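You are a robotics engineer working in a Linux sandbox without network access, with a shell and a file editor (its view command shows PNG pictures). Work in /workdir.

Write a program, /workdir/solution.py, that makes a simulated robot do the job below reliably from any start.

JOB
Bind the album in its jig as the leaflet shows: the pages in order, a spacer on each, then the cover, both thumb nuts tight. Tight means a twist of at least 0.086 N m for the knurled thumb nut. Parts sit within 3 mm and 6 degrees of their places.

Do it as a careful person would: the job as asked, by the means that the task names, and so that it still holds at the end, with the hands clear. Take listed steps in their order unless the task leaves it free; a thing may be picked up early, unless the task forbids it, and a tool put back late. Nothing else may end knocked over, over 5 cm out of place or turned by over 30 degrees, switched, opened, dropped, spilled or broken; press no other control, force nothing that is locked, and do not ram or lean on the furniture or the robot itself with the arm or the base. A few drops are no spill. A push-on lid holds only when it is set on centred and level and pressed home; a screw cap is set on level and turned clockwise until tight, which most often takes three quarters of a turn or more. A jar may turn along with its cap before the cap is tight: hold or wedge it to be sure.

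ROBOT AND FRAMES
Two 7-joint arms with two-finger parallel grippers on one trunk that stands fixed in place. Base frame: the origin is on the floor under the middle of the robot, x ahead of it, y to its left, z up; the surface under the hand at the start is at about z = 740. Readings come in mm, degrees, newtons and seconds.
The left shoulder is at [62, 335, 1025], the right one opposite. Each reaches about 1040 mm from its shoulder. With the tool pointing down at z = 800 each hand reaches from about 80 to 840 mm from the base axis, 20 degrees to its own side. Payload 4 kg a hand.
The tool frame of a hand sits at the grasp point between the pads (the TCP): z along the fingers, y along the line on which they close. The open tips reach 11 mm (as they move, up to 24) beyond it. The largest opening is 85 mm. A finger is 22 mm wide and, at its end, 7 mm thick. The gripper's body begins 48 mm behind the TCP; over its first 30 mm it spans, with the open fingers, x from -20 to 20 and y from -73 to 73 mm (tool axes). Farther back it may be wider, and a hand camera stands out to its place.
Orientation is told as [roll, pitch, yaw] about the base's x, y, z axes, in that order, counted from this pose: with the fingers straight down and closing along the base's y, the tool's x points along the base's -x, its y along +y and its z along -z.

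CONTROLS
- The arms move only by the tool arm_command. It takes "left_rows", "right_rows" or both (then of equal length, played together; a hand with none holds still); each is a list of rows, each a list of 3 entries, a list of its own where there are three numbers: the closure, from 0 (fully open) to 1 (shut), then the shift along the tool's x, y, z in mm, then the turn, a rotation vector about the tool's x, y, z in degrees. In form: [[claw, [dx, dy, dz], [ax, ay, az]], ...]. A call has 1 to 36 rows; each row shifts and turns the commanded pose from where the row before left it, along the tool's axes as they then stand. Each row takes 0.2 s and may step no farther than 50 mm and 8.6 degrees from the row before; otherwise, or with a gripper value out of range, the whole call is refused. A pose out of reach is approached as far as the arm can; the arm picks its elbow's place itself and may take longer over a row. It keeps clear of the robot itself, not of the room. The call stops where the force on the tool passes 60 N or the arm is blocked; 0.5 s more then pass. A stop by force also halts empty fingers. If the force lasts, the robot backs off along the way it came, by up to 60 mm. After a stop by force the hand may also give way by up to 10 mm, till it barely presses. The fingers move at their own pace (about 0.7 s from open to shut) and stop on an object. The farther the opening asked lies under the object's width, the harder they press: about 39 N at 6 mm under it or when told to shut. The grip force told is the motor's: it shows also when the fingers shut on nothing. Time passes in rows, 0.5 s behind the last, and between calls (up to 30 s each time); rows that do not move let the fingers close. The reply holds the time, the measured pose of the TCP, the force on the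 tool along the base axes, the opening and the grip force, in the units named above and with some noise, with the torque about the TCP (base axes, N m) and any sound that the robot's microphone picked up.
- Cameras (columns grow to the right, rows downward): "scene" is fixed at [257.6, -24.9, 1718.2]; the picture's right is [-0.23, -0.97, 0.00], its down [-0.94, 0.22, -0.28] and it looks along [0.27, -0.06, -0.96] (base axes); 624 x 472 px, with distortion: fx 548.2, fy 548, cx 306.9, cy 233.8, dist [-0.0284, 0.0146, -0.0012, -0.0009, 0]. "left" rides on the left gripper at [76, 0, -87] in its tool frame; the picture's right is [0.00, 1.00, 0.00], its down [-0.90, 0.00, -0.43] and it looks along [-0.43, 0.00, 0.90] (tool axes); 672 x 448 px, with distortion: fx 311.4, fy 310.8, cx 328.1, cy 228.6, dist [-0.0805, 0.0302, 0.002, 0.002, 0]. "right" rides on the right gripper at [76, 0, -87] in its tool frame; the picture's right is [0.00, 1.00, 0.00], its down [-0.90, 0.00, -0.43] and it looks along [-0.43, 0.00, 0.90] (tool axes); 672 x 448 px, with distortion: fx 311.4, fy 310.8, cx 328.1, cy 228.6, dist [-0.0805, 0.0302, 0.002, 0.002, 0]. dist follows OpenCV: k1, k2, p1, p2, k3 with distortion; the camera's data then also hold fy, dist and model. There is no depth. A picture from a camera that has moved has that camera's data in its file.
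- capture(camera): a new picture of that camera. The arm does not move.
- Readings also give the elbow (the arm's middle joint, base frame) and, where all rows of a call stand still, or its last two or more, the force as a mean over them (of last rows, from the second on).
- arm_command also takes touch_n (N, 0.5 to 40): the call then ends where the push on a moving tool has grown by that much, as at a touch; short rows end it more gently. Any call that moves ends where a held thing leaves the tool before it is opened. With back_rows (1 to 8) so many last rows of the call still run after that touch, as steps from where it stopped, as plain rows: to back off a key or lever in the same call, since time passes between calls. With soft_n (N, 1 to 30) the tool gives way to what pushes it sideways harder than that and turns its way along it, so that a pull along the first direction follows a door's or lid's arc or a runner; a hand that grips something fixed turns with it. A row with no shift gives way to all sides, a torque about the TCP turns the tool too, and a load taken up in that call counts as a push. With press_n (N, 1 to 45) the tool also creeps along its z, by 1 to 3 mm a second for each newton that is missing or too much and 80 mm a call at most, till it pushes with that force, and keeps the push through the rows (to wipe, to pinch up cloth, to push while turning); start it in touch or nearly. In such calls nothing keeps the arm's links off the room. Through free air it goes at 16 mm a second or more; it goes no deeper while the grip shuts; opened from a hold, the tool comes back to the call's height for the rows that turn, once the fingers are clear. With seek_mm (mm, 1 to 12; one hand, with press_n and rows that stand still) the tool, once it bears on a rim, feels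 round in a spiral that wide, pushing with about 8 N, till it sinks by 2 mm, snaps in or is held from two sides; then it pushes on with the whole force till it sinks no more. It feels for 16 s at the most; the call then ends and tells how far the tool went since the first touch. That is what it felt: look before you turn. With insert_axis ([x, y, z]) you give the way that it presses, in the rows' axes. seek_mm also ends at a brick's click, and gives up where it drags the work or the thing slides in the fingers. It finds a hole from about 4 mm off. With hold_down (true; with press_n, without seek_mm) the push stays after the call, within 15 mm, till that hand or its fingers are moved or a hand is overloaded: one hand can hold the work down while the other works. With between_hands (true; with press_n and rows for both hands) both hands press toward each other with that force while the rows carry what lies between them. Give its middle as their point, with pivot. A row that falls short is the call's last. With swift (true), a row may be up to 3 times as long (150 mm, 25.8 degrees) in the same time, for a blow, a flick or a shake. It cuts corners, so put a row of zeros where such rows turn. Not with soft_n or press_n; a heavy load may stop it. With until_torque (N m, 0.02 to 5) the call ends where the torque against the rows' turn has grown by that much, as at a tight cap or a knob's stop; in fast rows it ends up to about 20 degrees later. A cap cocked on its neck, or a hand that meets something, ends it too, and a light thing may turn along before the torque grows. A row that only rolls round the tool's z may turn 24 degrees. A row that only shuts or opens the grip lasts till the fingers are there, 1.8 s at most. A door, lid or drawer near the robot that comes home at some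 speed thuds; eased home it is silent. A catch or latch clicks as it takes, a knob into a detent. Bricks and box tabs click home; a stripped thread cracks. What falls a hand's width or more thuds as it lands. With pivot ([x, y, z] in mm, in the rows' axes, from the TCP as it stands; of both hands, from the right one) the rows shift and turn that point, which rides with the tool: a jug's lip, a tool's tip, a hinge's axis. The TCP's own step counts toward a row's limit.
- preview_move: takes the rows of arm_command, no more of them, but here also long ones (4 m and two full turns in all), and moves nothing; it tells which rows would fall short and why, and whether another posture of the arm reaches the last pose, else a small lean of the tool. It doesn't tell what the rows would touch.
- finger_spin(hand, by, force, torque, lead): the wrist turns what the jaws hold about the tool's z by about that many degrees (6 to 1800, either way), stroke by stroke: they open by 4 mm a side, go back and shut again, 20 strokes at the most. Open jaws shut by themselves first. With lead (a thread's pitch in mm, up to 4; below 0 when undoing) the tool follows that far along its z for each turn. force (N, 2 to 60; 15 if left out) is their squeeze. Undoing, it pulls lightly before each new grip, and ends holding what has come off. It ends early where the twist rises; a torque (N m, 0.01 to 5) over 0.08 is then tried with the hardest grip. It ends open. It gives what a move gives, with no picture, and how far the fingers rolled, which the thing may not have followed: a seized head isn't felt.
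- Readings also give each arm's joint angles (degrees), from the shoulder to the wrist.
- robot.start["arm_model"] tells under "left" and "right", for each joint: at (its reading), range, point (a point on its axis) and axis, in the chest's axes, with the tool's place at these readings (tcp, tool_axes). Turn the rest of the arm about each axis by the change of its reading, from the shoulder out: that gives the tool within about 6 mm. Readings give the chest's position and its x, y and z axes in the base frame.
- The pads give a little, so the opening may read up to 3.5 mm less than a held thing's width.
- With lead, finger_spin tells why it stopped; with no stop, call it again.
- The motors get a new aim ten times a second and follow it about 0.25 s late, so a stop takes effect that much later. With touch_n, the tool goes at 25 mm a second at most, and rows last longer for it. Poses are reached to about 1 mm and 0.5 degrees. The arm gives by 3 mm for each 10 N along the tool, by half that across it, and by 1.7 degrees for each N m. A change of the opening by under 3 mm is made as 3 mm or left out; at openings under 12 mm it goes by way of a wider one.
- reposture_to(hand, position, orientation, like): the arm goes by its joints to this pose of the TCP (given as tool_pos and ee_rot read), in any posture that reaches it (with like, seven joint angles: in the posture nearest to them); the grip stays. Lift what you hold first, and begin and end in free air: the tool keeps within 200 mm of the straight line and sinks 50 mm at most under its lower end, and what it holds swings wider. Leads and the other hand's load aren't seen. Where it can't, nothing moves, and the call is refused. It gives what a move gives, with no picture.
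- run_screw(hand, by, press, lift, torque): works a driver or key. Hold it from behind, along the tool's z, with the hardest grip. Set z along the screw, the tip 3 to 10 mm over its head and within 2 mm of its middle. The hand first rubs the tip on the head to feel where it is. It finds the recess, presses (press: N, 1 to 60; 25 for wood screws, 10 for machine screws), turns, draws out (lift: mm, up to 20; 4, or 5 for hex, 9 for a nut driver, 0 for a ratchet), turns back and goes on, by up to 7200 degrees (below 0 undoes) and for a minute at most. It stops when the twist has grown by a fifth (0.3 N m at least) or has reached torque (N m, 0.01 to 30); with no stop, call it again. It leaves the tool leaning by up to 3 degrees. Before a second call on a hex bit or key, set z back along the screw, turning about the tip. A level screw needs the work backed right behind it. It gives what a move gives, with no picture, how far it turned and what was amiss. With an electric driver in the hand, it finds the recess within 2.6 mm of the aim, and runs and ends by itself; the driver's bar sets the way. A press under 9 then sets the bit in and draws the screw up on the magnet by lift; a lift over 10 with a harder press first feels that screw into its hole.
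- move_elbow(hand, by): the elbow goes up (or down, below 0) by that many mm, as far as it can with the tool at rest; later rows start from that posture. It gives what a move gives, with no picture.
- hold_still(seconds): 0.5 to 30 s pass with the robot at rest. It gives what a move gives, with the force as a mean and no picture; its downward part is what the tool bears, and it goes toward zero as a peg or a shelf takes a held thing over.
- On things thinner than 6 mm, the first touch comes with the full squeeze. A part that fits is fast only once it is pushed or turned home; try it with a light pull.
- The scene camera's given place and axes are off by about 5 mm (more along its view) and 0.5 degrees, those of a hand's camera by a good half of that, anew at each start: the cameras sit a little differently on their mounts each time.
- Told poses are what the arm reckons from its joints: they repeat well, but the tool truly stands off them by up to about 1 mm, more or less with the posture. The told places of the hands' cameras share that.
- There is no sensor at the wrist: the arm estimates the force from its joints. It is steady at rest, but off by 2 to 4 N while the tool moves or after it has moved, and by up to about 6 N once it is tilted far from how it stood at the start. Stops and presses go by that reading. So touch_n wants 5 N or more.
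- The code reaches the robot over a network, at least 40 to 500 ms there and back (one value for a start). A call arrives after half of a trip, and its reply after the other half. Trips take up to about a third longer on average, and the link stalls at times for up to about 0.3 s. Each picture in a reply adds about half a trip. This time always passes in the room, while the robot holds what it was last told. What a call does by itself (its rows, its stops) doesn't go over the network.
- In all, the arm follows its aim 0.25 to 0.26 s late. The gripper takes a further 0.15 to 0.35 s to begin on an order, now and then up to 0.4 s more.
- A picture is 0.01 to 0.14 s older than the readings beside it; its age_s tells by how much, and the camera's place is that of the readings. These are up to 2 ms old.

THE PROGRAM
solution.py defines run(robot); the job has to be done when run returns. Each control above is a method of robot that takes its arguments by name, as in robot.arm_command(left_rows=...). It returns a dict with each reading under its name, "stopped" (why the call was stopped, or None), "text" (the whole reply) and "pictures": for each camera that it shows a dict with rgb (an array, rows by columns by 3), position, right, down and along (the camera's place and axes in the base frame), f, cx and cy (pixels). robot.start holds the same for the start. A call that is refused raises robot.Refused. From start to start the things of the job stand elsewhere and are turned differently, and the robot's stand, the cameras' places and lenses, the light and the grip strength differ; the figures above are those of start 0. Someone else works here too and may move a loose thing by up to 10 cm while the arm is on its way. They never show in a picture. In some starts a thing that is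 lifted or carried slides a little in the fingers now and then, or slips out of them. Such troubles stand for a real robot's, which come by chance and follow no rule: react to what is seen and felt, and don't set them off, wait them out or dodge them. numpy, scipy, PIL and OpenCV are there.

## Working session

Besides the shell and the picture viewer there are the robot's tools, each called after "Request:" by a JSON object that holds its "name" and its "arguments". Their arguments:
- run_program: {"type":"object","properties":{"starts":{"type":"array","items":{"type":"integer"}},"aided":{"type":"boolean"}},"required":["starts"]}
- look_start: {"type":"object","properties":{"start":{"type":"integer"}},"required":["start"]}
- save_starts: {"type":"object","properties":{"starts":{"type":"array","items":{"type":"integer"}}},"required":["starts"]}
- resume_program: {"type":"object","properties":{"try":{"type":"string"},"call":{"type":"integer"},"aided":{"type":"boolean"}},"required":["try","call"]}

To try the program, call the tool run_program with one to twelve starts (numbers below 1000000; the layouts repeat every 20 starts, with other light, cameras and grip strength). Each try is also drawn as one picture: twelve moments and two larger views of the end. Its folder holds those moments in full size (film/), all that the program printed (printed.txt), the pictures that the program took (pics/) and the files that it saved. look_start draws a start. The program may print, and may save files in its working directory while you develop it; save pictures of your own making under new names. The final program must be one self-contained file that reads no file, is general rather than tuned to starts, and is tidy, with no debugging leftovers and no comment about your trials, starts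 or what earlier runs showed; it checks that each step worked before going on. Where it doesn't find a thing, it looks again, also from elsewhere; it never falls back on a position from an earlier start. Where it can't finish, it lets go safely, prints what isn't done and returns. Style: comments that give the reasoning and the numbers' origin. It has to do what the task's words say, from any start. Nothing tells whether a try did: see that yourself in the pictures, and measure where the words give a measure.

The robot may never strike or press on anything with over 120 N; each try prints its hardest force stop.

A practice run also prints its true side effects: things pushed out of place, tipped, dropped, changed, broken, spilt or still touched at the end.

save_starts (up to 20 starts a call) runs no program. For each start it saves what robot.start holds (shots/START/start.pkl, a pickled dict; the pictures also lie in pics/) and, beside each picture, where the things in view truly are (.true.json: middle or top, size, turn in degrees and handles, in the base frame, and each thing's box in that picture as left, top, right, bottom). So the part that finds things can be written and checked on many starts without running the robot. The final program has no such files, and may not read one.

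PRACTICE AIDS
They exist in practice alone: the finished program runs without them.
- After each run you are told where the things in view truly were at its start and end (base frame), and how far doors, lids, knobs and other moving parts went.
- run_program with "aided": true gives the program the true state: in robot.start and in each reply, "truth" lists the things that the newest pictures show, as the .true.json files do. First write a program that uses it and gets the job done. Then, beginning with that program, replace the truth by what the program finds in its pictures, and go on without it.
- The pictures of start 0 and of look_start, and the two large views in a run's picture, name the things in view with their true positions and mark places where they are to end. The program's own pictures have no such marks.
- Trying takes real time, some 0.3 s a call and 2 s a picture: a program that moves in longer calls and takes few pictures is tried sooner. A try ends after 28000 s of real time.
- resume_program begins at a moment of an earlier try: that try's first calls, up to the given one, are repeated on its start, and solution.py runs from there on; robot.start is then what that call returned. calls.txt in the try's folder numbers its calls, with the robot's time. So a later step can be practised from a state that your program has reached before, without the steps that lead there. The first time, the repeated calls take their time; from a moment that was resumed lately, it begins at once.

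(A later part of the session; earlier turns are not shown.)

```bash
cd /workdir && ls && cat mk.sh && wc -l src/* && cat src/c_job.py
```

```text
dev
mk.sh
pics
runs
shots
solution.py
src
start0
cat src/a_see.py src/b_move.py src/c_job.py "$@" > solution.py; python3 -c "import ast;ast.parse(open('solution.py').read())"; wc -l solution.py
  564 src/a_see.py
  177 src/b_move.py
  703 src/c_job.py
 1444 total


# ---------------------------------------------------------------- the job

TABLE_Z = 740.0             # roughly; the jig's height is then felt
MAT_THICKNESS = 8.0
MAT_U, MAT_V = (-205, 125), (-419, 381)   # the mat's extent in the jig's frame
LEANS = (0, 12, 20, 28)
GRIP_UNDER = 4.0            # how far the tips go below a part that lies free
OVERTRAVEL = 8.0            # how far a touch is aimed beyond its mark: the arm lags and gives
END_U = 54.0                # here the fingers hold a spacer by its very end, beyond a page's photo
PUSH = 70.0                 # brings the grip at u = -24 out past the jig's plate, and twice that the whole part
ALBUM_V = (-54.0, 8.0)      # from the tabs to the spine
EXACT = 0.45                # mm: a landing good enough for the posts
# The tips of the posts guide a hole from about 1 mm off, and arm and camera together may err
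# by twice that. So after two misses, spots on two rings round the post are tried.
AIMS = ((0, 0), (0, 0), (1.2, 0), (-1.2, 0), (0, 1.2), (0, -1.2),
        (1.5, 1.5), (-1.5, -1.5), (1.5, -1.5), (-1.5, 1.5), (2.4, 0), (-2.4, 0), (0, 2.4), (0, -2.4))
NUT_WIDTH = 2 * NUT_RADIUS
NUT_ENTRY = 3.2             # a nut sinks this far onto the post before its thread takes
TIPS_OVER_FOOT = 3.5        # the pads creep 2 mm down a nut that they push on
THREAD_PITCH = 0.8          # M5
STROKE_YAW, STROKE = 150.0, 240.0   # the right wrist rolls freely from 150 down to -90 degrees
HOLD_DOWN = 8.0             # N: keeps the loose album from riding up over the jig's 3 mm brackets
TIPPING_YAW = 90.0          # the right wrist then leans out to its own side
TIGHT = 0.17                # N m: twice what is asked, as the wrist's estimate is coarse
SQUEEZE = 30.0              # N: two pads on the 9 mm radius then pass that twist even at a friction of a third
TRIES = 20


def on_its_side(nut):
    return 45 < tilt(nut) < 135


class Job:
    """The steps of the binding, and what is known of the work so far."""

    def __init__(self, robot):
        self.robot = robot
        readings = dict(robot.start)
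        self.left, self.right = Hand(robot, "left", readings), Hand(robot, "right", readings)
        self.jig = None         # on the back cover's top, midway between the posts
        self.stacked = []
        self.felt_top = None    # the height of the stack, as last felt
        self.fastened = []      # the u of each post whose nut is tight
        self.overviews = []     # the pictures of the last survey
        self.sightings = {}     # for each shape, the rough poses that they show
        self.last_seen = None   # where the thing now in work is believed to be
        self.failed_grips = []  # in this step; None stands for a push

    # ---- heights and places

    @property
    def mat_z(self):
        return self.jig[2, 3] - BACK_OVER_MAT

    @property
    def post_top(self):
        return self.jig[2, 3] + POST_HEIGHT

    @property
    def stack_top(self):
        return self.jig[2, 3] + sum(part.thickness for part in self.stacked)

    def in_jig(self, pose):
        return place(inverse(self.jig) @ pose)

    def floor_under(self, point):
        u, v, _ = carry(inverse(self.jig), point)
        return self.mat_z - MAT_THICKNESS * (not (MAT_U[0] < u < MAT_U[1] and MAT_V[0] < v < MAT_V[1]))

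    def post(self, u):
        return level(carry(self.jig, (u, 0, POST_HEIGHT)))

    def can_take(self, hand, *tools):
        """In reach, and with the camera well short of the leaflet, which rises some 200 mm behind the posts."""
        return all(hand.reaches(tool, near=FOLDED) and self.in_jig(tool @ hand.camera_in_tool)[0] < 150
                   for tool in tools)

    def bring(self, hand, goal, opening=WIDE):
        """Take an empty hand to a pose over the work, the other one out of its way."""
        other = self.left if hand is self.right else self.right
        if apart(other.pose, other.park) > 30:
            other.move(raised(other.pose, 40), other.park)
        hand.move(goal, opening=opening)

    def rise(self, hand):
        """Straight up, till the fingers clear the posts and any nut on them."""
        lack = self.post_top + NUT_HEIGHT + 8 - tip_height(hand.pose, 0)
        if lack > 0:
            hand.move(raised(hand.pose, lack), stride=15)

    def overlook(self, hand, target, height, leans=(15, 25, 35, 45)):
        """A picture from this far above, the target in the middle of what the fingers leave free."""
        for lean in leans:
            back = height * np.tan(np.radians(lean - 11))   # that middle is 11 degrees off the tool's z
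            goal = hand.camera_at(np.array(target) + [-back, 0, height], pointing(lean=lean))
            if hand.reaches(goal):
                break
        self.bring(hand, goal)
        return hand.look()

    def look_aside(self, hand):
        """A picture from beside the last one, for the two to tell a height; on the side that is easier to reach."""
        def strain(tool):
            return abs(np.linalg.norm(hand.wrist(tool)) - (NEAR + FAR) / 2) + FAR * (not self.can_take(hand, tool))

        hand.move(min(hand.pose @ shift(y=70), hand.pose @ shift(y=-70), key=strain))
        return hand.look()

    def feel_height(self, spot, highest, lowest, force=TOUCH):
        """Come down on a spot with the right hand's shut fingers, and give the height at which they touch."""
        hand, opening = self.right, 0.0
        attitude = shift(*spot[:2]) @ pointing(heading(self.jig)) @ shift(z=-fingertip(opening))
        self.bring(hand, raised(attitude, max(highest + 6, self.post_top + NUT_HEIGHT + 8)), opening)
        hand.move(raised(attitude, highest + 6), stride=15)
        touched = hand.feel(raised(attitude, lowest - OVERTRAVEL), force)
        height = tip_height(hand.pose, opening)
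        self.rise(hand)
        if not touched:
            raise Setback("nothing was felt where something should be")
        return height

    # ---- the jig and the cameras

    def find_jig(self):
        """Find the posts, and with them how the right camera sits on its hand."""
        hand = self.right
        height = TABLE_Z + MAT_THICKNESS + BACK_OVER_MAT
        # One picture from this high takes in the middle of the table; the others cover its corners.
        for x, y in ((560, -130), (450, 50), (620, -330), (620, 0), (420, -330)):
            hand.mount[:] = 0
            view = self.overlook(hand, (x, y, height), 460, leans=(20, 35))
            for score, guess in view.search(JIG, np.array([x, y, height]), 280)[:2]:
                if score > 0.45 and self.measure_jig(guess):
                    return True
        raise Setback("the jig was not found")

    def measure_jig(self, guess):
        """Take the exact pose of the jig; false if it is not at this guess."""
        hand, views = self.right, []
        # Seen from three sides, an error of the camera's place circles round the true spot.
        for yaw in (0, -90, 90):
            self.bring(hand, guess @ shift(0, -10, 72) @ pointing(yaw))
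            views.append(hand.look())
            if len(views) == 1:
                near, share = fit(views, JIG, guess, UPRIGHT, FROM_AFAR)
                if share < 0.4:
                    return False
                guess = at_height(near, guess[2, 3])
        pose, share = fit(views, JIG, guess, FLAT, FROM_AFAR, calibrate=True)
        if share < 0.6:
            return False
        # No turn about the vertical shows the camera's error in height; a touch does.
        self.jig = pose
        self.felt_top = self.feel_height(carry(pose, JIG.middle), pose[2, 3] + 5, pose[2, 3] - 10)
        self.jig, _ = fit(views, JIG, at_height(pose, self.felt_top), FLAT, calibrate=True)
        return True

    def calibrate_left(self):
        """The jig's place is known by now, so a look at it, while it is bare, tells how the left camera sits."""
        hand, views = self.left, []
        hand.mount[:] = 0
        for height, sideways in ((60, 0), (100, 50)):
            goals = [self.jig @ shift(0, sideways - 10, height) @ pointing(lean=lean) for lean in (*LEANS, 36)]
            self.bring(hand, next((goal for goal in goals if hand.reaches(goal)), goals[-1]))
            views.append(hand.look())
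        return fit(views, JIG, self.jig, FIXED, FROM_AFAR, calibrate=True)[1] > 0.45

    # ---- finding loose things

    def sight(self, view, shape, around, radius):
        """Rough poses of a shape, less what only looks like it: the cover's brown band, the floor."""
        covers = view.search(COVER, around, radius + 25) if shape is SPACER else []
        return [(score, pose) for score, pose in view.search(shape, around, radius)
                if score > 0.35 and all(apart(pose, cover) > 12 for likely, cover in covers if likely > 0.5)
                and MAT_U[0] - 30 < self.in_jig(pose)[0] < MAT_U[1] + 80 and abs(self.in_jig(pose)[1]) < 600]

    def survey(self, sought, variant):
        """Note the rough places of the thing sought and of those needed later, from above each half of the mat."""
        found = {shape: [] for shape in (sought, *LEAFLET_ORDER[len(self.stacked):], NUT)}
        u, height = ((-50, 370), (-10, 300), (-110, 330))[variant % 3]
        self.overviews = []
        for v in (-210, 170):
            target = carry(self.jig, (u, v, 0))
            self.overviews.append(self.overlook(self.right, target, height))
            for shape in found:
                found[shape] += self.sight(self.overviews[-1], shape, target - [0, 0, 6 * (shape is NUT)], 330)
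        for shape, sightings in found.items():
            best = max([score for score, _ in sightings], default=0)
            sightings.sort(key=lambda s: -s[0])
            if shape is SPACER:   # of the convincing ones, the nearest to the jig comes first: it may be in the way
                sightings.sort(key=lambda s: apart(s[1], self.jig) if s[0] > 0.75 * best else np.inf)
            self.sightings[shape] = []
            for _, pose in sightings:
                if all(apart(pose, other) > 15 for other in self.sightings[shape]):
                    self.sightings[shape].append(pose)

    def locate(self, shape):
        """The exact pose of one such thing, the picture that shows it, and the hand that took that."""
        for variant in range(4):
            while self.last_seen is not None or self.sightings.get(shape):
                guess = self.sightings[shape].pop(0) if self.last_seen is None else self.last_seen
                self.last_seen = None
                # It may have been moved or have bounced: go on till it lies right under the camera.
                for _ in range(3):
                    found = self.inspect_nut(guess) if shape is NUT else self.inspect_part(shape, guess, variant < 2)
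                    if found is None:
                        break
                    if apart(found[0], guess) < 12:
                        self.last_seen = found[0]
                        return found
                    guess = found[0]
            if variant < 3:
                self.survey(shape, variant)
        raise Setback(f"no {shape.name} was found")

    # ---- pages, spacers and cover

    def grip_pose(self, part, lean, u=0.0, by_photo=False):
        """The tool's pose in the part's frame, and the width between the fingers."""
        low, high = PHOTO_V if by_photo else part.span(u)
        depth = GRIP_UNDER + part.thickness * (not by_photo)   # beside the photo, the tips stop on the page
        corner = FINGER_HALF_WIDTH * np.sin(np.radians(abs(lean)))
        # A leaning finger holds with its lower corner, so that is brought toward the middle.
        tips = shift(u + lean / 7, (low + high) / 2, corner - depth) @ pointing(lean=lean)
        return tips @ shift(z=-fingertip(high - low)), high - low

    def is_as_laid_out(self, part, pose):
        """Does the part lie on the rails, with nothing gone wrong so far?"""
        height = pose[2, 3] - part.thickness - self.mat_z
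        return tilt(pose) < 4 and abs(height - RAIL_OVER_MAT) < 4 and not self.failed_grips

    def choose_hand(self, part, pose, only=None):
        """The hand and the least lean with which both the part and the posts are in reach."""
        # On a bare top, upright fingertips ride up over a 2 mm edge; a corner of theirs does not.
        least = 0 if self.is_as_laid_out(part, pose) else 12
        for hand, leans in ((self.right, LEANS[:3]), (self.left, LEANS), (self.right, (*LEANS[3:], -12))):
            for lean in leans:
                grip, _ = self.grip_pose(part, lean)
                tools = raised(pose @ grip, 55), raised(self.jig @ grip, 55)
                if only in (None, hand) and abs(lean) >= least and self.can_take(hand, *tools):
                    return hand, lean
        raise Setback(f"the {part.name} lies out of reach")

    def fit_part(self, view, part, guess):
        """A part that has fallen may lie at any height and aslant, so poor fits are begun again."""
        slack = (20, 20, 20, 3, 15, 15) if part.symmetric else ANYHOW   # a narrow strip hardly shows its roll
        eye = place(view.camera())
        middle = carry(guess, part.middle)
        best = guess, 0.0
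        for roll, pitch in ((0, 0), (0, 12), (0, -12)) + ((22, 0), (-22, 0)) * (not part.symmetric):
            for z in (middle[2], self.mat_z + 3, self.post_top - 10, self.post_top + 2):
                centre = eye + (middle - eye) * (z - eye[2]) / (middle[2] - eye[2])
                start = level(centre, heading(guess)) @ turn(roll, pitch) @ shift(*-part.middle)
                pose, share = fit([view], part, start, slack, reaches=(7, 5, 3, 2, 1, 1))
                # Something narrower, like a rail, fits only where it would reach into the mat.
                sunk = max(self.floor_under(corner) - corner[2] for corner in carry(pose, part.corners))
                if share > best[1] and sunk < 6:
                    best = pose, share
                if best[1] > (0.85 if apart(best[0], self.jig) > 3 else 0.65):   # the posts hide some of the holes
                    return best
        return best

    def inspect_part(self, part, guess, picky):
        """A close look from over where it would be gripped. Picky, it takes only a part in plain view."""
        guess = level(place(guess), heading(guess))
        hand, lean = self.choose_hand(part, guess)
        over = guess @ self.grip_pose(part, lean)[0]
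        self.bring(hand, at_height(over, max(over[2, 3] + 55, self.post_top + 45)))
        view = hand.look()
        sightings = self.sight(view, part, carry(guess, part.middle), 125)
        for _, rough in sorted(sightings, key=lambda s: apart(s[1], guess) / 300 - s[0])[:3]:
< truncated lines 288-418 >
...s_in_line(self, pose):
        """Are both holes of a part at this pose where the posts belong?"""
        return all(apart(pose @ shift(u), self.post(u)) < 3 for u in (-POST_U, POST_U))

    def is_home(self, part, pose):
        """Is the part seen round the posts and felt to lie on the stack?"""
        if not self.is_in_line(pose):
            return False
        seat = self.stack_top + part.thickness
        # A picture tells the height to some 3 mm only. A firmer second touch frees a part that has jammed.
        for force in (TOUCH, 2 * TOUCH):
            height = self.feel_height(place(self.jig), max(seat, pose[2, 3]), seat, force)
            if height < self.felt_top + part.thickness / 2:
                self.last_seen = None
                raise Setback(f"the stack has not grown, so what was seen is not the {part.name}")
            if height < seat + 1.5:
                self.felt_top = height
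                return True
        return False

    def stack(self, part):
        """One go at getting the part onto the posts; true once it is found lying there."""
        pose, view, hand = self.locate(part)
        if self.is_home(part, pose):
            self.stacked.append(part)
            return True
        if tilt(pose) < 3:
            pose = level(place(pose), heading(pose))
        _, lean = self.choose_hand(part, pose, only=hand)
        costs = self.grip_costs(part, pose, view, lean)
        choice = min(costs, key=lambda c: costs[c] + 0.6 * self.failed_grips.count(c))
        # A push comes before a blocked grip. Each grip that has failed speaks for it, and each push against it.
        push = self.plan_push(hand, part, pose)
        if push and 0.7 + 0.25 * (2 * self.failed_grips.count(None) - len(self.failed_grips)) < costs[choice]:
            self.push(hand, pose, *push)
            return False
        self.pick_part(hand, part, pose, lean, choice)
        if abs(choice[0]) < END_U:
            self.thread_on_posts(hand, part)
        else:
            self.lay_down(hand, self.jig @ inverse(hand.load))   # where it can be taken by its middle
        return False

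    # ---- nuts

    def inspect_nut(self, guess):
        """Two pictures: one from straight above for the nut's outline, one from beside that for its height."""
        hand = self.right
        eye = place(at_height(guess, self.post_top + 150))
        goals = [hand.camera_at(eye, pointing(yaw, lean)) for yaw, lean in ((0, 11), (90, 11), (150, 11), (0, 30))]
        self.bring(hand, next((goal for goal in goals if hand.reaches(goal)), goals[-1]))
        above, aside = hand.look(), self.look_aside(hand)
        sightings = [pose for _, pose in self.sight(above, NUT, place(guess), 125)]
        # The guess itself comes first: a glint may hide a nut from the rough search.
        for rough in [guess, *sorted(sightings, key=lambda pose: apart(pose, guess))]:
            pose = fit_nut(above, aside, place(rough))
            if pose is not None and all(apart(pose, self.post(u)) > 10 for u in self.fastened):
                return pose, above, hand
        return None

    def pick_nut(self, pose, view):
        """Grip a nut across its knurl where the fingers have most room, and lift it; gives the lean used."""
        hand = self.right
        # The options stand in the order of preference. A nut that has fallen over is gripped so that it can be tipped.
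        leans, shifts, below = (0, 15, -15, 28), (0,), NUT_HEIGHT / 2
        if on_its_side(pose):
            yaw = TIPPING_YAW + half_turn(2 * (heading(pose @ turn(y=-90)) - TIPPING_YAW)) / 2
            yaws, shifts, below = (yaw, yaw - 180), (0, -6, 6), NUT_RADIUS
        elif tilt(pose) > 90:
            yaws, leans = (TIPPING_YAW, 0, -90, 180), (-15,)
        else:
            yaws = (0, 30, -30, 60, -60, 90)
        floor = ("mat", "plate") if self.floor_under(place(pose)) == self.mat_z else ("wood", "cream")

        def goal(yaw, lean, along):
            tool = shift(*place(pose)) @ pointing(yaw, lean) @ shift(along + lean / 7, 0, -fingertip(NUT_WIDTH))
            return raised(tool, pose[2, 3] - below + 1.5 - tip_height(tool, NUT_WIDTH))

        costs = {}
        for option in product(yaws, leans, shifts):
            tool, (yaw, lean, along) = goal(*option), option
            if self.can_take(hand, tool, raised(tool, 60)):
                costs[option] = (self.clutter(view, tool, NUT_WIDTH + 10, floor) + self.failed_grips.count(option)
                                 + 0.02 * yaws.index(yaw) + 0.3 * leans.index(lean) + 0.005 * abs(along))
        if not costs:
            raise Setback("a nut lies out of reach")
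        choice = min(costs, key=costs.get)
        self.failed_grips.append(choice)
        self.close_in(hand, goal(*choice), pose, NUT_WIDTH, pose[2, 3] + below)
        self.failed_grips.pop()
        hand.load[1, 3] = 0   # the fingers have centred it
        self.rise(hand)
        return choice[1]

    def gauge_nut(self):
        """Note where the held nut is: a touch on the cover gives its height, a picture then the rest."""
        hand = self.right
        standing = level(carry(self.jig, (0, 0, 0))) @ pointing(STROKE_YAW) @ shift(*-place(hand.load))
        standing = raised(standing, self.stack_top + NUT_HEIGHT / 2 - self.jig[2, 3])
        hand.move(at_height(standing, hand.pose[2, 3]), stride=35)
        hand.move(raised(standing, 8), stride=15)
        if not hand.feel(raised(standing, -OVERTRAVEL)):
            raise Setback("the held nut does not meet the cover")
        view = hand.look()
        blob = view.brass_blob(place(at_height(view.tool @ hand.load, self.stack_top + NUT_HEIGHT / 2)))
        if blob is None:
            raise Setback("the nut is not seen in the hand")
        hand.load = inverse(view.tool) @ level(blob.middle)
        hand.load[1, 3] = 0

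    def set_nut_on_post(self, u):
        """Lower the held nut till it has sunk over the post's tip."""
        hand = self.right
        for aim in AIMS:
            self.gauge_nut()
            on_tip = self.post(u) @ shift(*aim, NUT_HEIGHT / 2) @ pointing(STROKE_YAW) @ shift(*-place(hand.load))
            above = raised(on_tip, 4)
            hand.move(at_height(hand.pose, above[2, 3]), stride=15)
            hand.move(above, stride=15, within=EXACT)
            touched = hand.feel(raised(on_tip, -NUT_ENTRY - OVERTRAVEL))
            if touched and hand.pose[2, 3] < on_tip[2, 3] - NUT_ENTRY / 2:
                return
            hand.move(above, stride=10)
        raise Setback("the nut does not go onto the post")

    def round_nut(self, u, foot):
        """Bring the open fingers round the nut on this post, with the wrist wound back for a stroke."""
        hand = self.right
        goal = at_height(self.post(u), foot + TIPS_OVER_FOOT + fingertip(NUT_WIDTH)) @ pointing(STROKE_YAW)
        if apart(hand.pose, goal) > 4 or hand.pose[2, 3] > goal[2, 3] + 4:
            self.rise(hand)
            self.bring(hand, at_height(goal, self.post_top + NUT_HEIGHT + 35), NUT_WIDTH + 10)
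        else:
            # A row that only rolls may be long, so the way back is rolled first.
            hand.play([(0, 0, 0, 0, 0, -20)] * int((STROKE_YAW - tool_yaw(hand.pose)) % 360 // 20))
        hand.move(goal, stride=12, within=1.0)

    def run_down(self, u, foot):
        """Long strokes of the wrist bring a nut whose foot is at this height to within a turn of the cover."""
        hand = self.right
        advance = STROKE / 360 * THREAD_PITCH
        rows = int(STROKE / 20)
        while foot - advance > self.stack_top + 0.4:
            if not hand.holding:
                self.round_nut(u, foot)
                hand.grip(at_height(self.post(u), foot + NUT_HEIGHT / 2), NUT_WIDTH)
            if hand.play(STILL + [(0, 0, 0, 0, 0, STROKE / rows)] * rows, press_n=HOLD_DOWN):
                raise Setback("a stroke on the nut was stopped")
            foot -= advance
            hand.open(NUT_WIDTH + 10)
        hand.open(NUT_WIDTH + 10)

    def tighten(self, u):
        """The robot's own strokes feel the twist best. They cannot push, but a lead well over the pitch does."""
        hand = self.right
        for _ in range(8):
            self.round_nut(u, self.stack_top)
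            stopped = hand.note(self.robot.finger_spin(hand=hand.name, by=180, force=SQUEEZE, torque=TIGHT, lead=3))
            hand.open(NUT_WIDTH + 10)
            if stopped and "torque" in stopped:
                self.rise(hand)
                return True
        raise Setback("the nut does not come tight")

    def nut_foot(self, u):
        """The height of the foot of the nut on this post, felt on its top."""
        top = self.feel_height(place(self.post(u)), self.post_top + NUT_HEIGHT, self.stack_top + NUT_HEIGHT)
        return top - NUT_HEIGHT

    def fasten(self, u):
        """One go at getting a nut tight on this post; true once it is."""
        pose, view, _ = self.locate(NUT)
        if tilt(pose) < 45 and apart(pose, self.post(u)) < 3:
            foot = self.nut_foot(u) - 0.5   # rather too low: the long strokes must not seat it
        else:
            lean = self.pick_nut(pose, view)
            if tilt(pose) > 45:
                # Let go at this lean, it falls a quarter turn on: from its cap to its side, from there to an end.
                self.lay_down(self.right, pointing(TIPPING_YAW, 55))
                return False
            if lean:
                self.lay_down(self.right, pointing(0, lean))   # where it can be taken upright
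                return False
            self.set_nut_on_post(u)
            foot = self.post_top - NUT_ENTRY
        self.last_seen = at_height(self.post(u), foot + NUT_HEIGHT / 2)
        self.run_down(u, foot)
        self.tighten(u)
        # A cocked nut resists too, but it stands high.
        if self.nut_foot(u) > self.stack_top + 1.5:
            raise Setback("the nut is not down on the cover")
        self.fastened.append(u)
        return True

    def seat_album(self):
        """True if the album is seen in the jig. If it has turned out along with a nut, it is lifted back by one."""
        home = self.last_seen = at_height(self.jig, self.stack_top)
        pose, _, _ = self.locate(ALBUM)
        if self.is_in_line(pose):
            return True
        hand, pose = self.right, level(place(at_height(pose, self.stack_top)), heading(pose))
        goal = pose @ shift(self.fastened[0], 0, TIPS_OVER_FOOT + fingertip(NUT_WIDTH)) @ DOWN
        self.bring(hand, raised(goal, 40))
        self.close_in(hand, goal, pose, NUT_WIDTH, self.stack_top + NUT_HEIGHT)
        seated = home @ inverse(hand.load)
        hand.move(raised(hand.pose, 10), raised(seated, 10), stride=10, within=EXACT)
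        hand.feel(raised(seated, -OVERTRAVEL))
        hand.open(NUT_WIDTH + 10)
        return False

    # ---- the whole

    def free_spot(self, hand, attitude):
        """The barest place on the mat in front of the row that this hand reaches so, and the right one upright."""
        patch = np.array([(u, v, 0) for u in range(-60, 61, 6) for v in range(-45, 46, 6)])

        def worth(spot):
            points = carry(spot, patch)[None]
            bare = [view.sample(view.likeness["mat"], view.project(points)) > 0.1 for view in self.overviews]
            over = shift(*place(raised(spot, 30)))
            in_reach = hand.reaches(over @ attitude) + self.right.reaches(over @ DOWN)
            return np.max(bare, 0).mean() + in_reach - apart(spot, hand.pose) / 20000   # distance only breaks ties

        spots = [self.jig @ shift(MAT_U[0] + 70, v, -BACK_OVER_MAT) for v in range(-240, 241, 40)]
        return place(max(spots, key=worth))

    def lay_down(self, hand, attitude):
        """Set the load on a free spot, with the tool in this attitude, and let go."""
        self.rise(hand)
        attitude = shift(*-place(attitude)) @ attitude
        down = shift(*self.free_spot(hand, attitude) - place(attitude @ hand.load)) @ attitude
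        down = raised(down, self.mat_z - tip_height(down, hand.load_width))
        hand.move(at_height(down, hand.pose[2, 3]), stride=35)
        hand.move(raised(down, 15), stride=15)
        hand.feel(raised(down, -1))
        self.last_seen = hand.pose @ hand.load
        hand.open(hand.load_width + 10)
        self.rise(hand)

    def withdraw(self):
        """Make ready for a new try: hands up, arms in a good posture, and what is held laid down."""
        for hand in (self.left, self.right):
            if hand.load is not None:
                load = hand.pose @ hand.load
                # What is already threaded on the posts is left there.
                on_posts = (load[2, 3] < self.post_top + 3
                            and min(apart(load, self.post(u)) for u in (-POST_U, 0, POST_U)) < 2)
                if on_posts or not hand.holding:
                    self.last_seen = at_height(load, self.mat_z + RAIL_OVER_MAT)
                    hand.open(hand.load_width + 10)
            if hand.astray or hand.twisted:
                hand.take_posture()
            if hand.load is not None:
                self.lay_down(hand, hand.pose)
            if self.jig is not None:
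                self.rise(hand)

    def insist(self, step, *subject):
        """Repeat a step, each time from a fresh look, till it is seen to be done."""
        self.last_seen, self.failed_grips = None, []
        for _ in range(TRIES):
            try:
                self.withdraw()
                if step(*subject):
                    return
            except (Setback, self.robot.Refused) as setback:
                print(f"Trying again: {setback}.")
        raise Setback("a step failed too often")

    def bind(self):
        """The leaflet's steps in their order."""
        self.insist(self.find_jig)
        self.insist(self.calibrate_left)
        for part in LEAFLET_ORDER:
            self.insist(self.stack, part)
        # Both nuts are tightened a second time, as each may have eased the other.
        for step, u in product((self.fasten, self.tighten), (POST_U, -POST_U)):
            self.insist(step, u)
            self.insist(self.seat_album)

    def leave(self):
        """Let go of everything and lift both hands clear, whatever has gone before."""
        with suppress(Setback, self.robot.Refused):
            self.withdraw()
        for hand in (self.left, self.right):
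            with suppress(Setback, self.robot.Refused):
                hand.open(hand.reading("width") + 10)
                hand.move(raised(hand.pose, 60), hand.park)


def run(robot):
    job = Job(robot)
    try:
        job.bind()
        print("The album is bound.")
    except Setback as reason:
        undone = [part.name for part in LEAFLET_ORDER[len(job.stacked):]] + ["thumb nut"] * (2 - len(job.fastened))
        print(f"Stopped, as {reason}. Not done: {', '.join(undone) or 'the last check of the nuts'}.")
    finally:
        job.leave()
```

```bash
cd /workdir && sed -n 280,425p src/c_job.py
```

```text
        return None

    def refit_spacer(self, hand, view, pose):
        """The height and the roll of a fallen spacer take a second picture. Its wall feigns up to 8 degrees."""
        both, share = fit([view, self.look_aside(hand)], SPACER, pose, reaches=FROM_AFAR)
        if share < 0.55:
            return pose
        return both if abs(bank(both)) > 8 else both @ turn(x=-bank(both))

    def clutter(self, view, tool, opening, floor):
        """The share of the fingers' landing places that shows none of the floor's materials."""
        spots = [(x, side * (opening / 2 + y), fingertip(opening))
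                 for x in range(-12, 13, 2) for y in (-2, 1, 4, 7) for side in (-1, 1)]
        pixels = view.project(carry(tool, spots))[None]
        return 1 - np.minimum(2 * sum(view.sample(view.likeness[m], pixels) for m in floor), 1).mean()

    def close_in(self, hand, goal, pose, width, top, spare=10):
        """Lower the open fingers round the thing at pose, whose top is at this height, and grip it."""
        opening = width + spare
        hand.move(at_height(goal, hand.pose[2, 3]), opening=opening)
        hand.move(raised(goal, top + 4 - tip_height(goal, opening)), stride=15)
        if hand.feel(goal):
            if tip_height(hand.pose, opening) > top + 1.5:
                raise Setback("a finger came down on something")
            # The tips rest on what the thing lies on; a light push keeps them down as they close.
            hand.play([np.r_[hand.pose[:3, :3].T @ [0, 0, -1.2], 0, 0, 0]])
        hand.grip(pose, width)

    def grip_costs(self, part, pose, view, lean):
        """How poor each grip is; 1 is a blocked finger. A grip is its u, and whether it is by the photo's edges."""
        # A finger may land on what lies lower than the part's top. But on a tab of the stack
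        # it would lever that page off the posts.
        height = carry(pose, part.middle)[2] - self.mat_z
        loose = [other.material for other in LEAFLET_ORDER[len(self.stacked):] if other is not SPACER]
        floor = ["mat"] + ["plate"] * (height > 8) + loose * (part is SPACER and height > 11)
        costs = {(0, True): 0.5} if part.has_photo else {}   # needs no room, but the pads hold little of it
        for u in (0, -8, 8, -16, 16, -24, 24) + (END_U * np.sign(lean),) * (part is SPACER):
            grip, width = self.grip_pose(part, lean, u)
            astride_tab = part.has_photo and 4 < abs(u - part.tab) < 28
            leaning = abs(bank(pose)) > 15   # then its lower edge is down on the floor
            blocked = min(3 * self.clutter(view, pose @ grip, width + 10, floor) + astride_tab + leaning, 1)
            costs[u, False] = blocked + abs(u) / 120
        return costs

    def pick_part(self, hand, part, pose, lean, choice):
        """Grip the part, and lift it over the posts' tips."""
        u, by_photo = choice
        grip, width = self.grip_pose(part, lean, u, by_photo)
        self.failed_grips.append(choice)
        top = carry(pose, (u, part.middle[1], PHOTO_HEIGHT * by_photo))[2]
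        # Beside the photo, the outer finger has a margin of only 4 mm to land on.
        self.close_in(hand, pose @ grip, pose, width, top, spare=4 if by_photo else 10)
        hand.load[1, 3] = inverse(grip)[1, 3]   # the fingers have centred the part between them
        lowest = min(tip_height(hand.pose, width), *carry(pose, part.corners)[:, 2])
        hand.move(raised(hand.pose, max(self.post_top + 6 - lowest, 5)), stride=12)
        self.failed_grips.pop()

    def plan_push(self, hand, part, pose):
        """The shut fingers' pose behind a part's far end and their way along it, or None if there is no way."""
        middle = carry(pose, part.middle)
        u, v, _ = carry(inverse(self.jig), middle)
        outward = 6 * np.sign(v - np.mean(ALBUM_V))
        # The fingers, 13 mm thick a side higher up, must pass by the album, and the part must stay on the mat.
        if ALBUM_V[0] - 11 < v + outward < ALBUM_V[1] + 11 or u - PUSH - part.half < MAT_U[0] - 20:
            return None
        along = level(middle, heading(self.jig) + half_turn(2 * (heading(pose) - heading(self.jig))) / 2)
        way = -(PUSH + 4) * along[:3, 0]
        foot = min(corner[2] for corner in carry(pose, part.corners) if (corner - middle) @ way < 0)
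        for lean in LEANS:
            tool = along @ shift(part.half + 4 + FINGER_HALF_WIDTH, outward) @ pointing(lean=lean)
            tool = tool @ shift(z=-fingertip(0))
            tool = raised(tool, foot - 2 - tip_height(tool, 0))
            if self.can_take(hand, tool, raised(tool, 60), shift(*way) @ tool):
                return tool, way
        return None

    def push(self, hand, pose, start, way):
        """Push the part at this pose out from whatever hems it in, toward the bare front of the mat."""
        self.failed_grips.append(None)
        hand.move(at_height(start, hand.pose[2, 3]), opening=0.0)
        hand.move(raised(start, 20), stride=15)
        hand.feel(start)
        start = raised(hand.pose, 0.5)
        hand.play(hand.steps_through([start, shift(*way) @ start], 5.0), touch_n=2 * TOUCH)
        self.last_seen = shift(*0.7 * (place(hand.pose) - place(start))) @ pose   # it may have stayed behind

    def see_in_hand(self, hand, part):
        """Note the part's pose in the hand as it is now: it may have slid."""
        view = hand.look()
        guess = view.tool @ hand.load
        slack = (20, 20, 20, 1, 15, 15) if part.symmetric else ANYHOW
        pose, share = fit([view], part, guess, slack)
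        for step in ((8, 0, 0, 0, 0, 0), (-8, 0, 0, 0, 0, 0), (0, 0, 0, 0, 10, 0), (0, 0, 0, 0, -10, 0)):
            if share < 0.8:
                again = fit([view], part, guess @ nudge(step), slack, FROM_AFAR)
                pose, share = max((pose, share), again, key=lambda f: f[1])
        if share < 0.55:
            raise Setback(f"the {part.name} is not seen in the hand")
        hand.load = inverse(view.tool) @ pose

    def thread_on_posts(self, hand, part):
        """Lower the held part over both posts and let it go there."""
        width = hand.load_width

        def tool_for(underside, aim):
            return at_height(self.jig @ shift(*aim), underside + part.thickness) @ inverse(hand.load)

        self.see_in_hand(hand, part)
        for aim in AIMS:
            hang = max(-tip_height(tool_for(0, aim), width), 0)   # of the fingertips below the part
            hand.move(tool_for(self.post_top + hang + 4, aim), stride=35)
            self.see_in_hand(hand, part)
            hand.move(tool_for(self.post_top + 3, aim), within=EXACT)
            # The fingertips stop short of the stack and its photo; the part slides down the rest.
            floor = self.stack_top + (PHOTO_HEIGHT if part is SPACER else 0)
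            hand.feel(tool_for(floor + 1 + hang, aim))
            if (hand.pose @ hand.load)[2, 3] - part.thickness < self.post_top - 3:
                hand.open(width + 8)
                self.last_seen = at_height(self.jig, self.stack_top + part.thickness)
                self.rise(hand)
                return
            hand.move(raised(hand.pose, 8), stride=10)
        raise Setback(f"the {part.name} does not go over the posts")

    def is_in_line(self, pose):
        """Are both holes of a part at this pose where the posts belong?"""
        return all(apart(pose @ shift(u), self.post(u)) < 3 for u in (-POST_U, POST_U))

    def is_home(self, part, pose):
        """Is the part seen round the posts and felt to lie on the stack?"""
        if not self.is_in_line(pose):
            return False
        seat = self.stack_top + part.thickness
        # A picture tells the height to some 3 mm only. A firmer second touch frees a part that has jammed.
        for force in (TOUCH, 2 * TOUCH):
            height = self.feel_height(place(self.jig), max(seat, pose[2, 3]), seat, force)
            if height < self.felt_top + part.thickness / 2:
                self.last_seen = None
                raise Setback(f"the stack has not grown, so what was seen is not the {part.name}")
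            if height < seat + 1.5:
                self.felt_top = height
                return True
        return False

    def stack(self, part):
        """One go at getting the part onto the posts; true once it is found lying there."""
```

```bash
cd /workdir && cat src/b_move.py
```

```text
# ---------------------------------------------------------------- moving

class Setback(Exception):
    """A step has failed; another look and another try may cure it."""


DOWN = turn(x=180)          # fingers down and closing along y, the camera on the far side
WRIST_BEHIND_TCP = 309.0    # from the arm's model, as is the shoulder's place
# The wrist gets from 243 to 733 mm from the shoulder. Nearly folded, the arm is apt to
# swing into another posture, so it comes that near only where it must.
FOLDED, NEAR, FAR = 255.0, 300.0, 705.0
FINGER_HALF_WIDTH = 11.0
WIDE = 85.0
TOUCH = 6.0                 # N: just over the drift of the force estimate
POSTURE = [0, 20, 0, 90, 0, 70, 0]   # elbow up, and the wrist's roll in the middle of its range
STILL = [np.zeros(6)] * 2   # rows in which the lagging arm comes to rest


def pointing(yaw=0.0, lean=0.0):
    """The tool's attitude. A lean tips the fingers toward the camera's side and draws the wrist back."""
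    return turn(z=yaw) @ DOWN @ turn(y=lean)


def raised(pose, by):
    return shift(z=by) @ pose


def at_height(pose, z):
    return raised(pose, z - pose[2, 3])


def tip_height(tool, opening):
    """The height of the fingers' lowest corner."""
    return min(carry(tool, [(sx * FINGER_HALF_WIDTH, sy * (opening / 2 + 3), fingertip(opening))
                            for sx in (-1, 1) for sy in (-1, 1)])[:, 2])


def tool_yaw(tool):
    return np.degrees(np.arctan2(tool[0, 1], -tool[1, 1]))


class Hand:
    """One arm with its gripper and camera. Both hands share the latest readings."""

    def __init__(self, robot, name, readings):
        self.robot, self.name, self.readings = robot, name, readings
        self.side = 1 if name == "left" else -1
        self.shoulder = np.array([62, 335 * self.side, 1025])
        self.park = shift(330, 480 * self.side, 1050) @ DOWN
        self.camera_in_tool = inverse(self.pose) @ camera_pose(readings["pictures"][name])
        self.mount = np.zeros(6)
        self.asked = WIDE       # the opening last ordered
        self.load = None        # the pose, in the tool's frame, of what should be in the fingers
        self.load_width = 0.0
        self.astray = True      # the arm's posture is unknown, or has just failed to give a pose

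    def reading(self, key):
        return self.readings[f"{self.name}_{key}"]

    def note(self, reply):
        self.readings.update(reply)
        return reply["stopped"]

    @property
    def pose(self):
        pose = shift(*self.reading("tool_pos"))
        # The robot counts its angles from the pose with the camera on the near side.
        pose[:3, :3] = Rotation.from_euler("xyz", self.reading("ee_rot"), degrees=True).as_matrix()
        return pose @ turn(y=180)

    @property
    def holding(self):
        """The pads give by up to 3.5 mm; fingers that have closed on air stand narrower."""
        return self.load is not None and abs(self.reading("width") - self.load_width) < 3.5

    @property
    def twisted(self):
        """Has one of the joints that roll the shoulder, the upper arm or the forearm wandered off?"""
        return np.abs(self.reading("joint angles")[0:6:2]).max() > 90

    def wrist(self, pose):
        """Where the wrist is, from the shoulder, with the tool at this pose."""
        return carry(pose, [0, 0, -WRIST_BEHIND_TCP]) - self.shoulder

    def reaches(self, *poses, near=NEAR):
        return all(near < np.linalg.norm(self.wrist(pose)) < FAR for pose in poses)

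    def camera_at(self, eye, attitude):
        """The tool's pose, in this attitude, that has the camera at eye."""
        return shift(*(eye - place(attitude @ self.camera_in_tool))) @ attitude

    def look(self):
        picture = self.robot.capture(camera=self.name)["pictures"][self.name]
        return View(picture, self.camera_in_tool, self.reading("width"), self.mount)

    def play(self, steps, **options):
        """Run rows, each a shift and a turn in the tool's axes; tells why they stopped, if they did."""
        closure = float(np.clip(1 - self.asked / WIDE, 0, 1))
        rows = [[closure, [float(v) for v in step[:3]], [float(v) for v in step[3:]]] for step in steps]
        stopped = None
        while rows and not stopped:
            stopped = self.note(self.robot.arm_command(**{f"{self.name}_rows": rows[:36]}, **options))
            del rows[:36]
        if self.load is not None and not self.holding:
            raise Setback("the fingers do not hold it")
        return stopped

    def path(self, goals, stride):
        """Poses a row apart on straight lines. The yaw goes the way round that keeps the last joint in range."""
        poses = [self.pose]
        roll = -self.side * self.reading("joint angles")[6]   # counted so that it grows with the yaw
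        for goal in goals:
            here = poses[-1]
            yaw = tool_yaw(here)
            swing = half_turn(roll + tool_yaw(goal) - yaw) - roll
            roll += swing
            start, end = (turn(z=-tool_yaw(pose)) @ shift(*-place(pose)) @ pose for pose in (here, goal))
            tipping, way = step_between(start, end)[3:], place(goal) - place(here)
            # A row may turn by 8.6 degrees.
            count = int(max(np.linalg.norm(way) / stride, (abs(swing) + np.linalg.norm(tipping)) / 8.4)) + 1
            poses += [level(place(here) + s * way, yaw + s * swing) @ start @ turn(*s * tipping)
                      for s in np.arange(1, count + 1) / count]
        return poses

    def steps_through(self, goals, stride):
        """Rows along the path, which is bent outward where it would pass close by the shoulder."""
        poses = self.path(goals, stride)
        wrists = np.array([self.wrist(pose) for pose in poses])
        near = min(NEAR, *np.linalg.norm(wrists[[0, -1]], axis=1)) - 10
        out = wrists * [1, 1, 0]
        lack = np.sqrt(np.maximum(near ** 2 - wrists[:, 2] ** 2, 0)) - np.linalg.norm(out, axis=1)
        bends = unit(out) * np.maximum(lack, 0)[:, None]
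        poses = self.path([shift(*bend) @ pose for bend, pose in zip(bends[1:], poses[1:])], stride)
        return [step_between(a, b) for a, b in zip(poses, poses[1:])]

    def miss(self, goal):
        """How far the tool is from a pose; a degree counts as a millimetre."""
        return np.linalg.norm(step_between(self.pose, goal).reshape(2, 3), axis=1).max()

    def move(self, *goals, stride=45.0, opening=None, within=2.0):
        """Go through free air. A move lands within about 1 mm, a long one worse; a poor landing is made again."""
        if opening is not None:
            self.asked = opening
        for _ in range(4):
            stopped = self.play(self.steps_through(goals, stride) + STILL)
            goals = goals[-1:]
            if stopped or self.miss(goals[0]) < within:
                break
        if stopped or self.miss(goals[0]) > 2.0:
            self.astray = True
            raise Setback(f"the {self.name} arm did not get there ({stopped or 'out of reach'})")

    def feel(self, goal, force=TOUCH):
        """Creep down toward a pose; true if something was touched on the way.

        The arm lags, so a touch in the last few millimetres shows only as a shortfall.
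        """
        stopped = self.play(self.steps_through([goal], 2.0), touch_n=force)
        return stopped is not None or self.pose[2, 3] > goal[2, 3] + 2

    def open(self, opening):
        self.asked, self.load = min(opening, WIDE), None
        self.play(STILL)

    def grip(self, pose, width):
        """Close on the thing at this pose; from 6 mm under its width on, the fingers press with their full force."""
        self.asked, self.load, self.load_width = width - 8, inverse(self.pose) @ pose, width
        self.play(np.zeros((3, 6)))

    def take_posture(self):
        """Swing round by the joints, high up and well clear of the other arm and the leaflet."""
        spot = [400, 370 * self.side, 1050]
        self.play(self.steps_through([raised(self.pose, 40), shift(*(spot - place(self.pose))) @ self.pose], 45.0))
        self.note(self.robot.reposture_to(hand=self.name, position=spot, orientation=[0, 0, 180], like=POSTURE))
        self.astray = False
```

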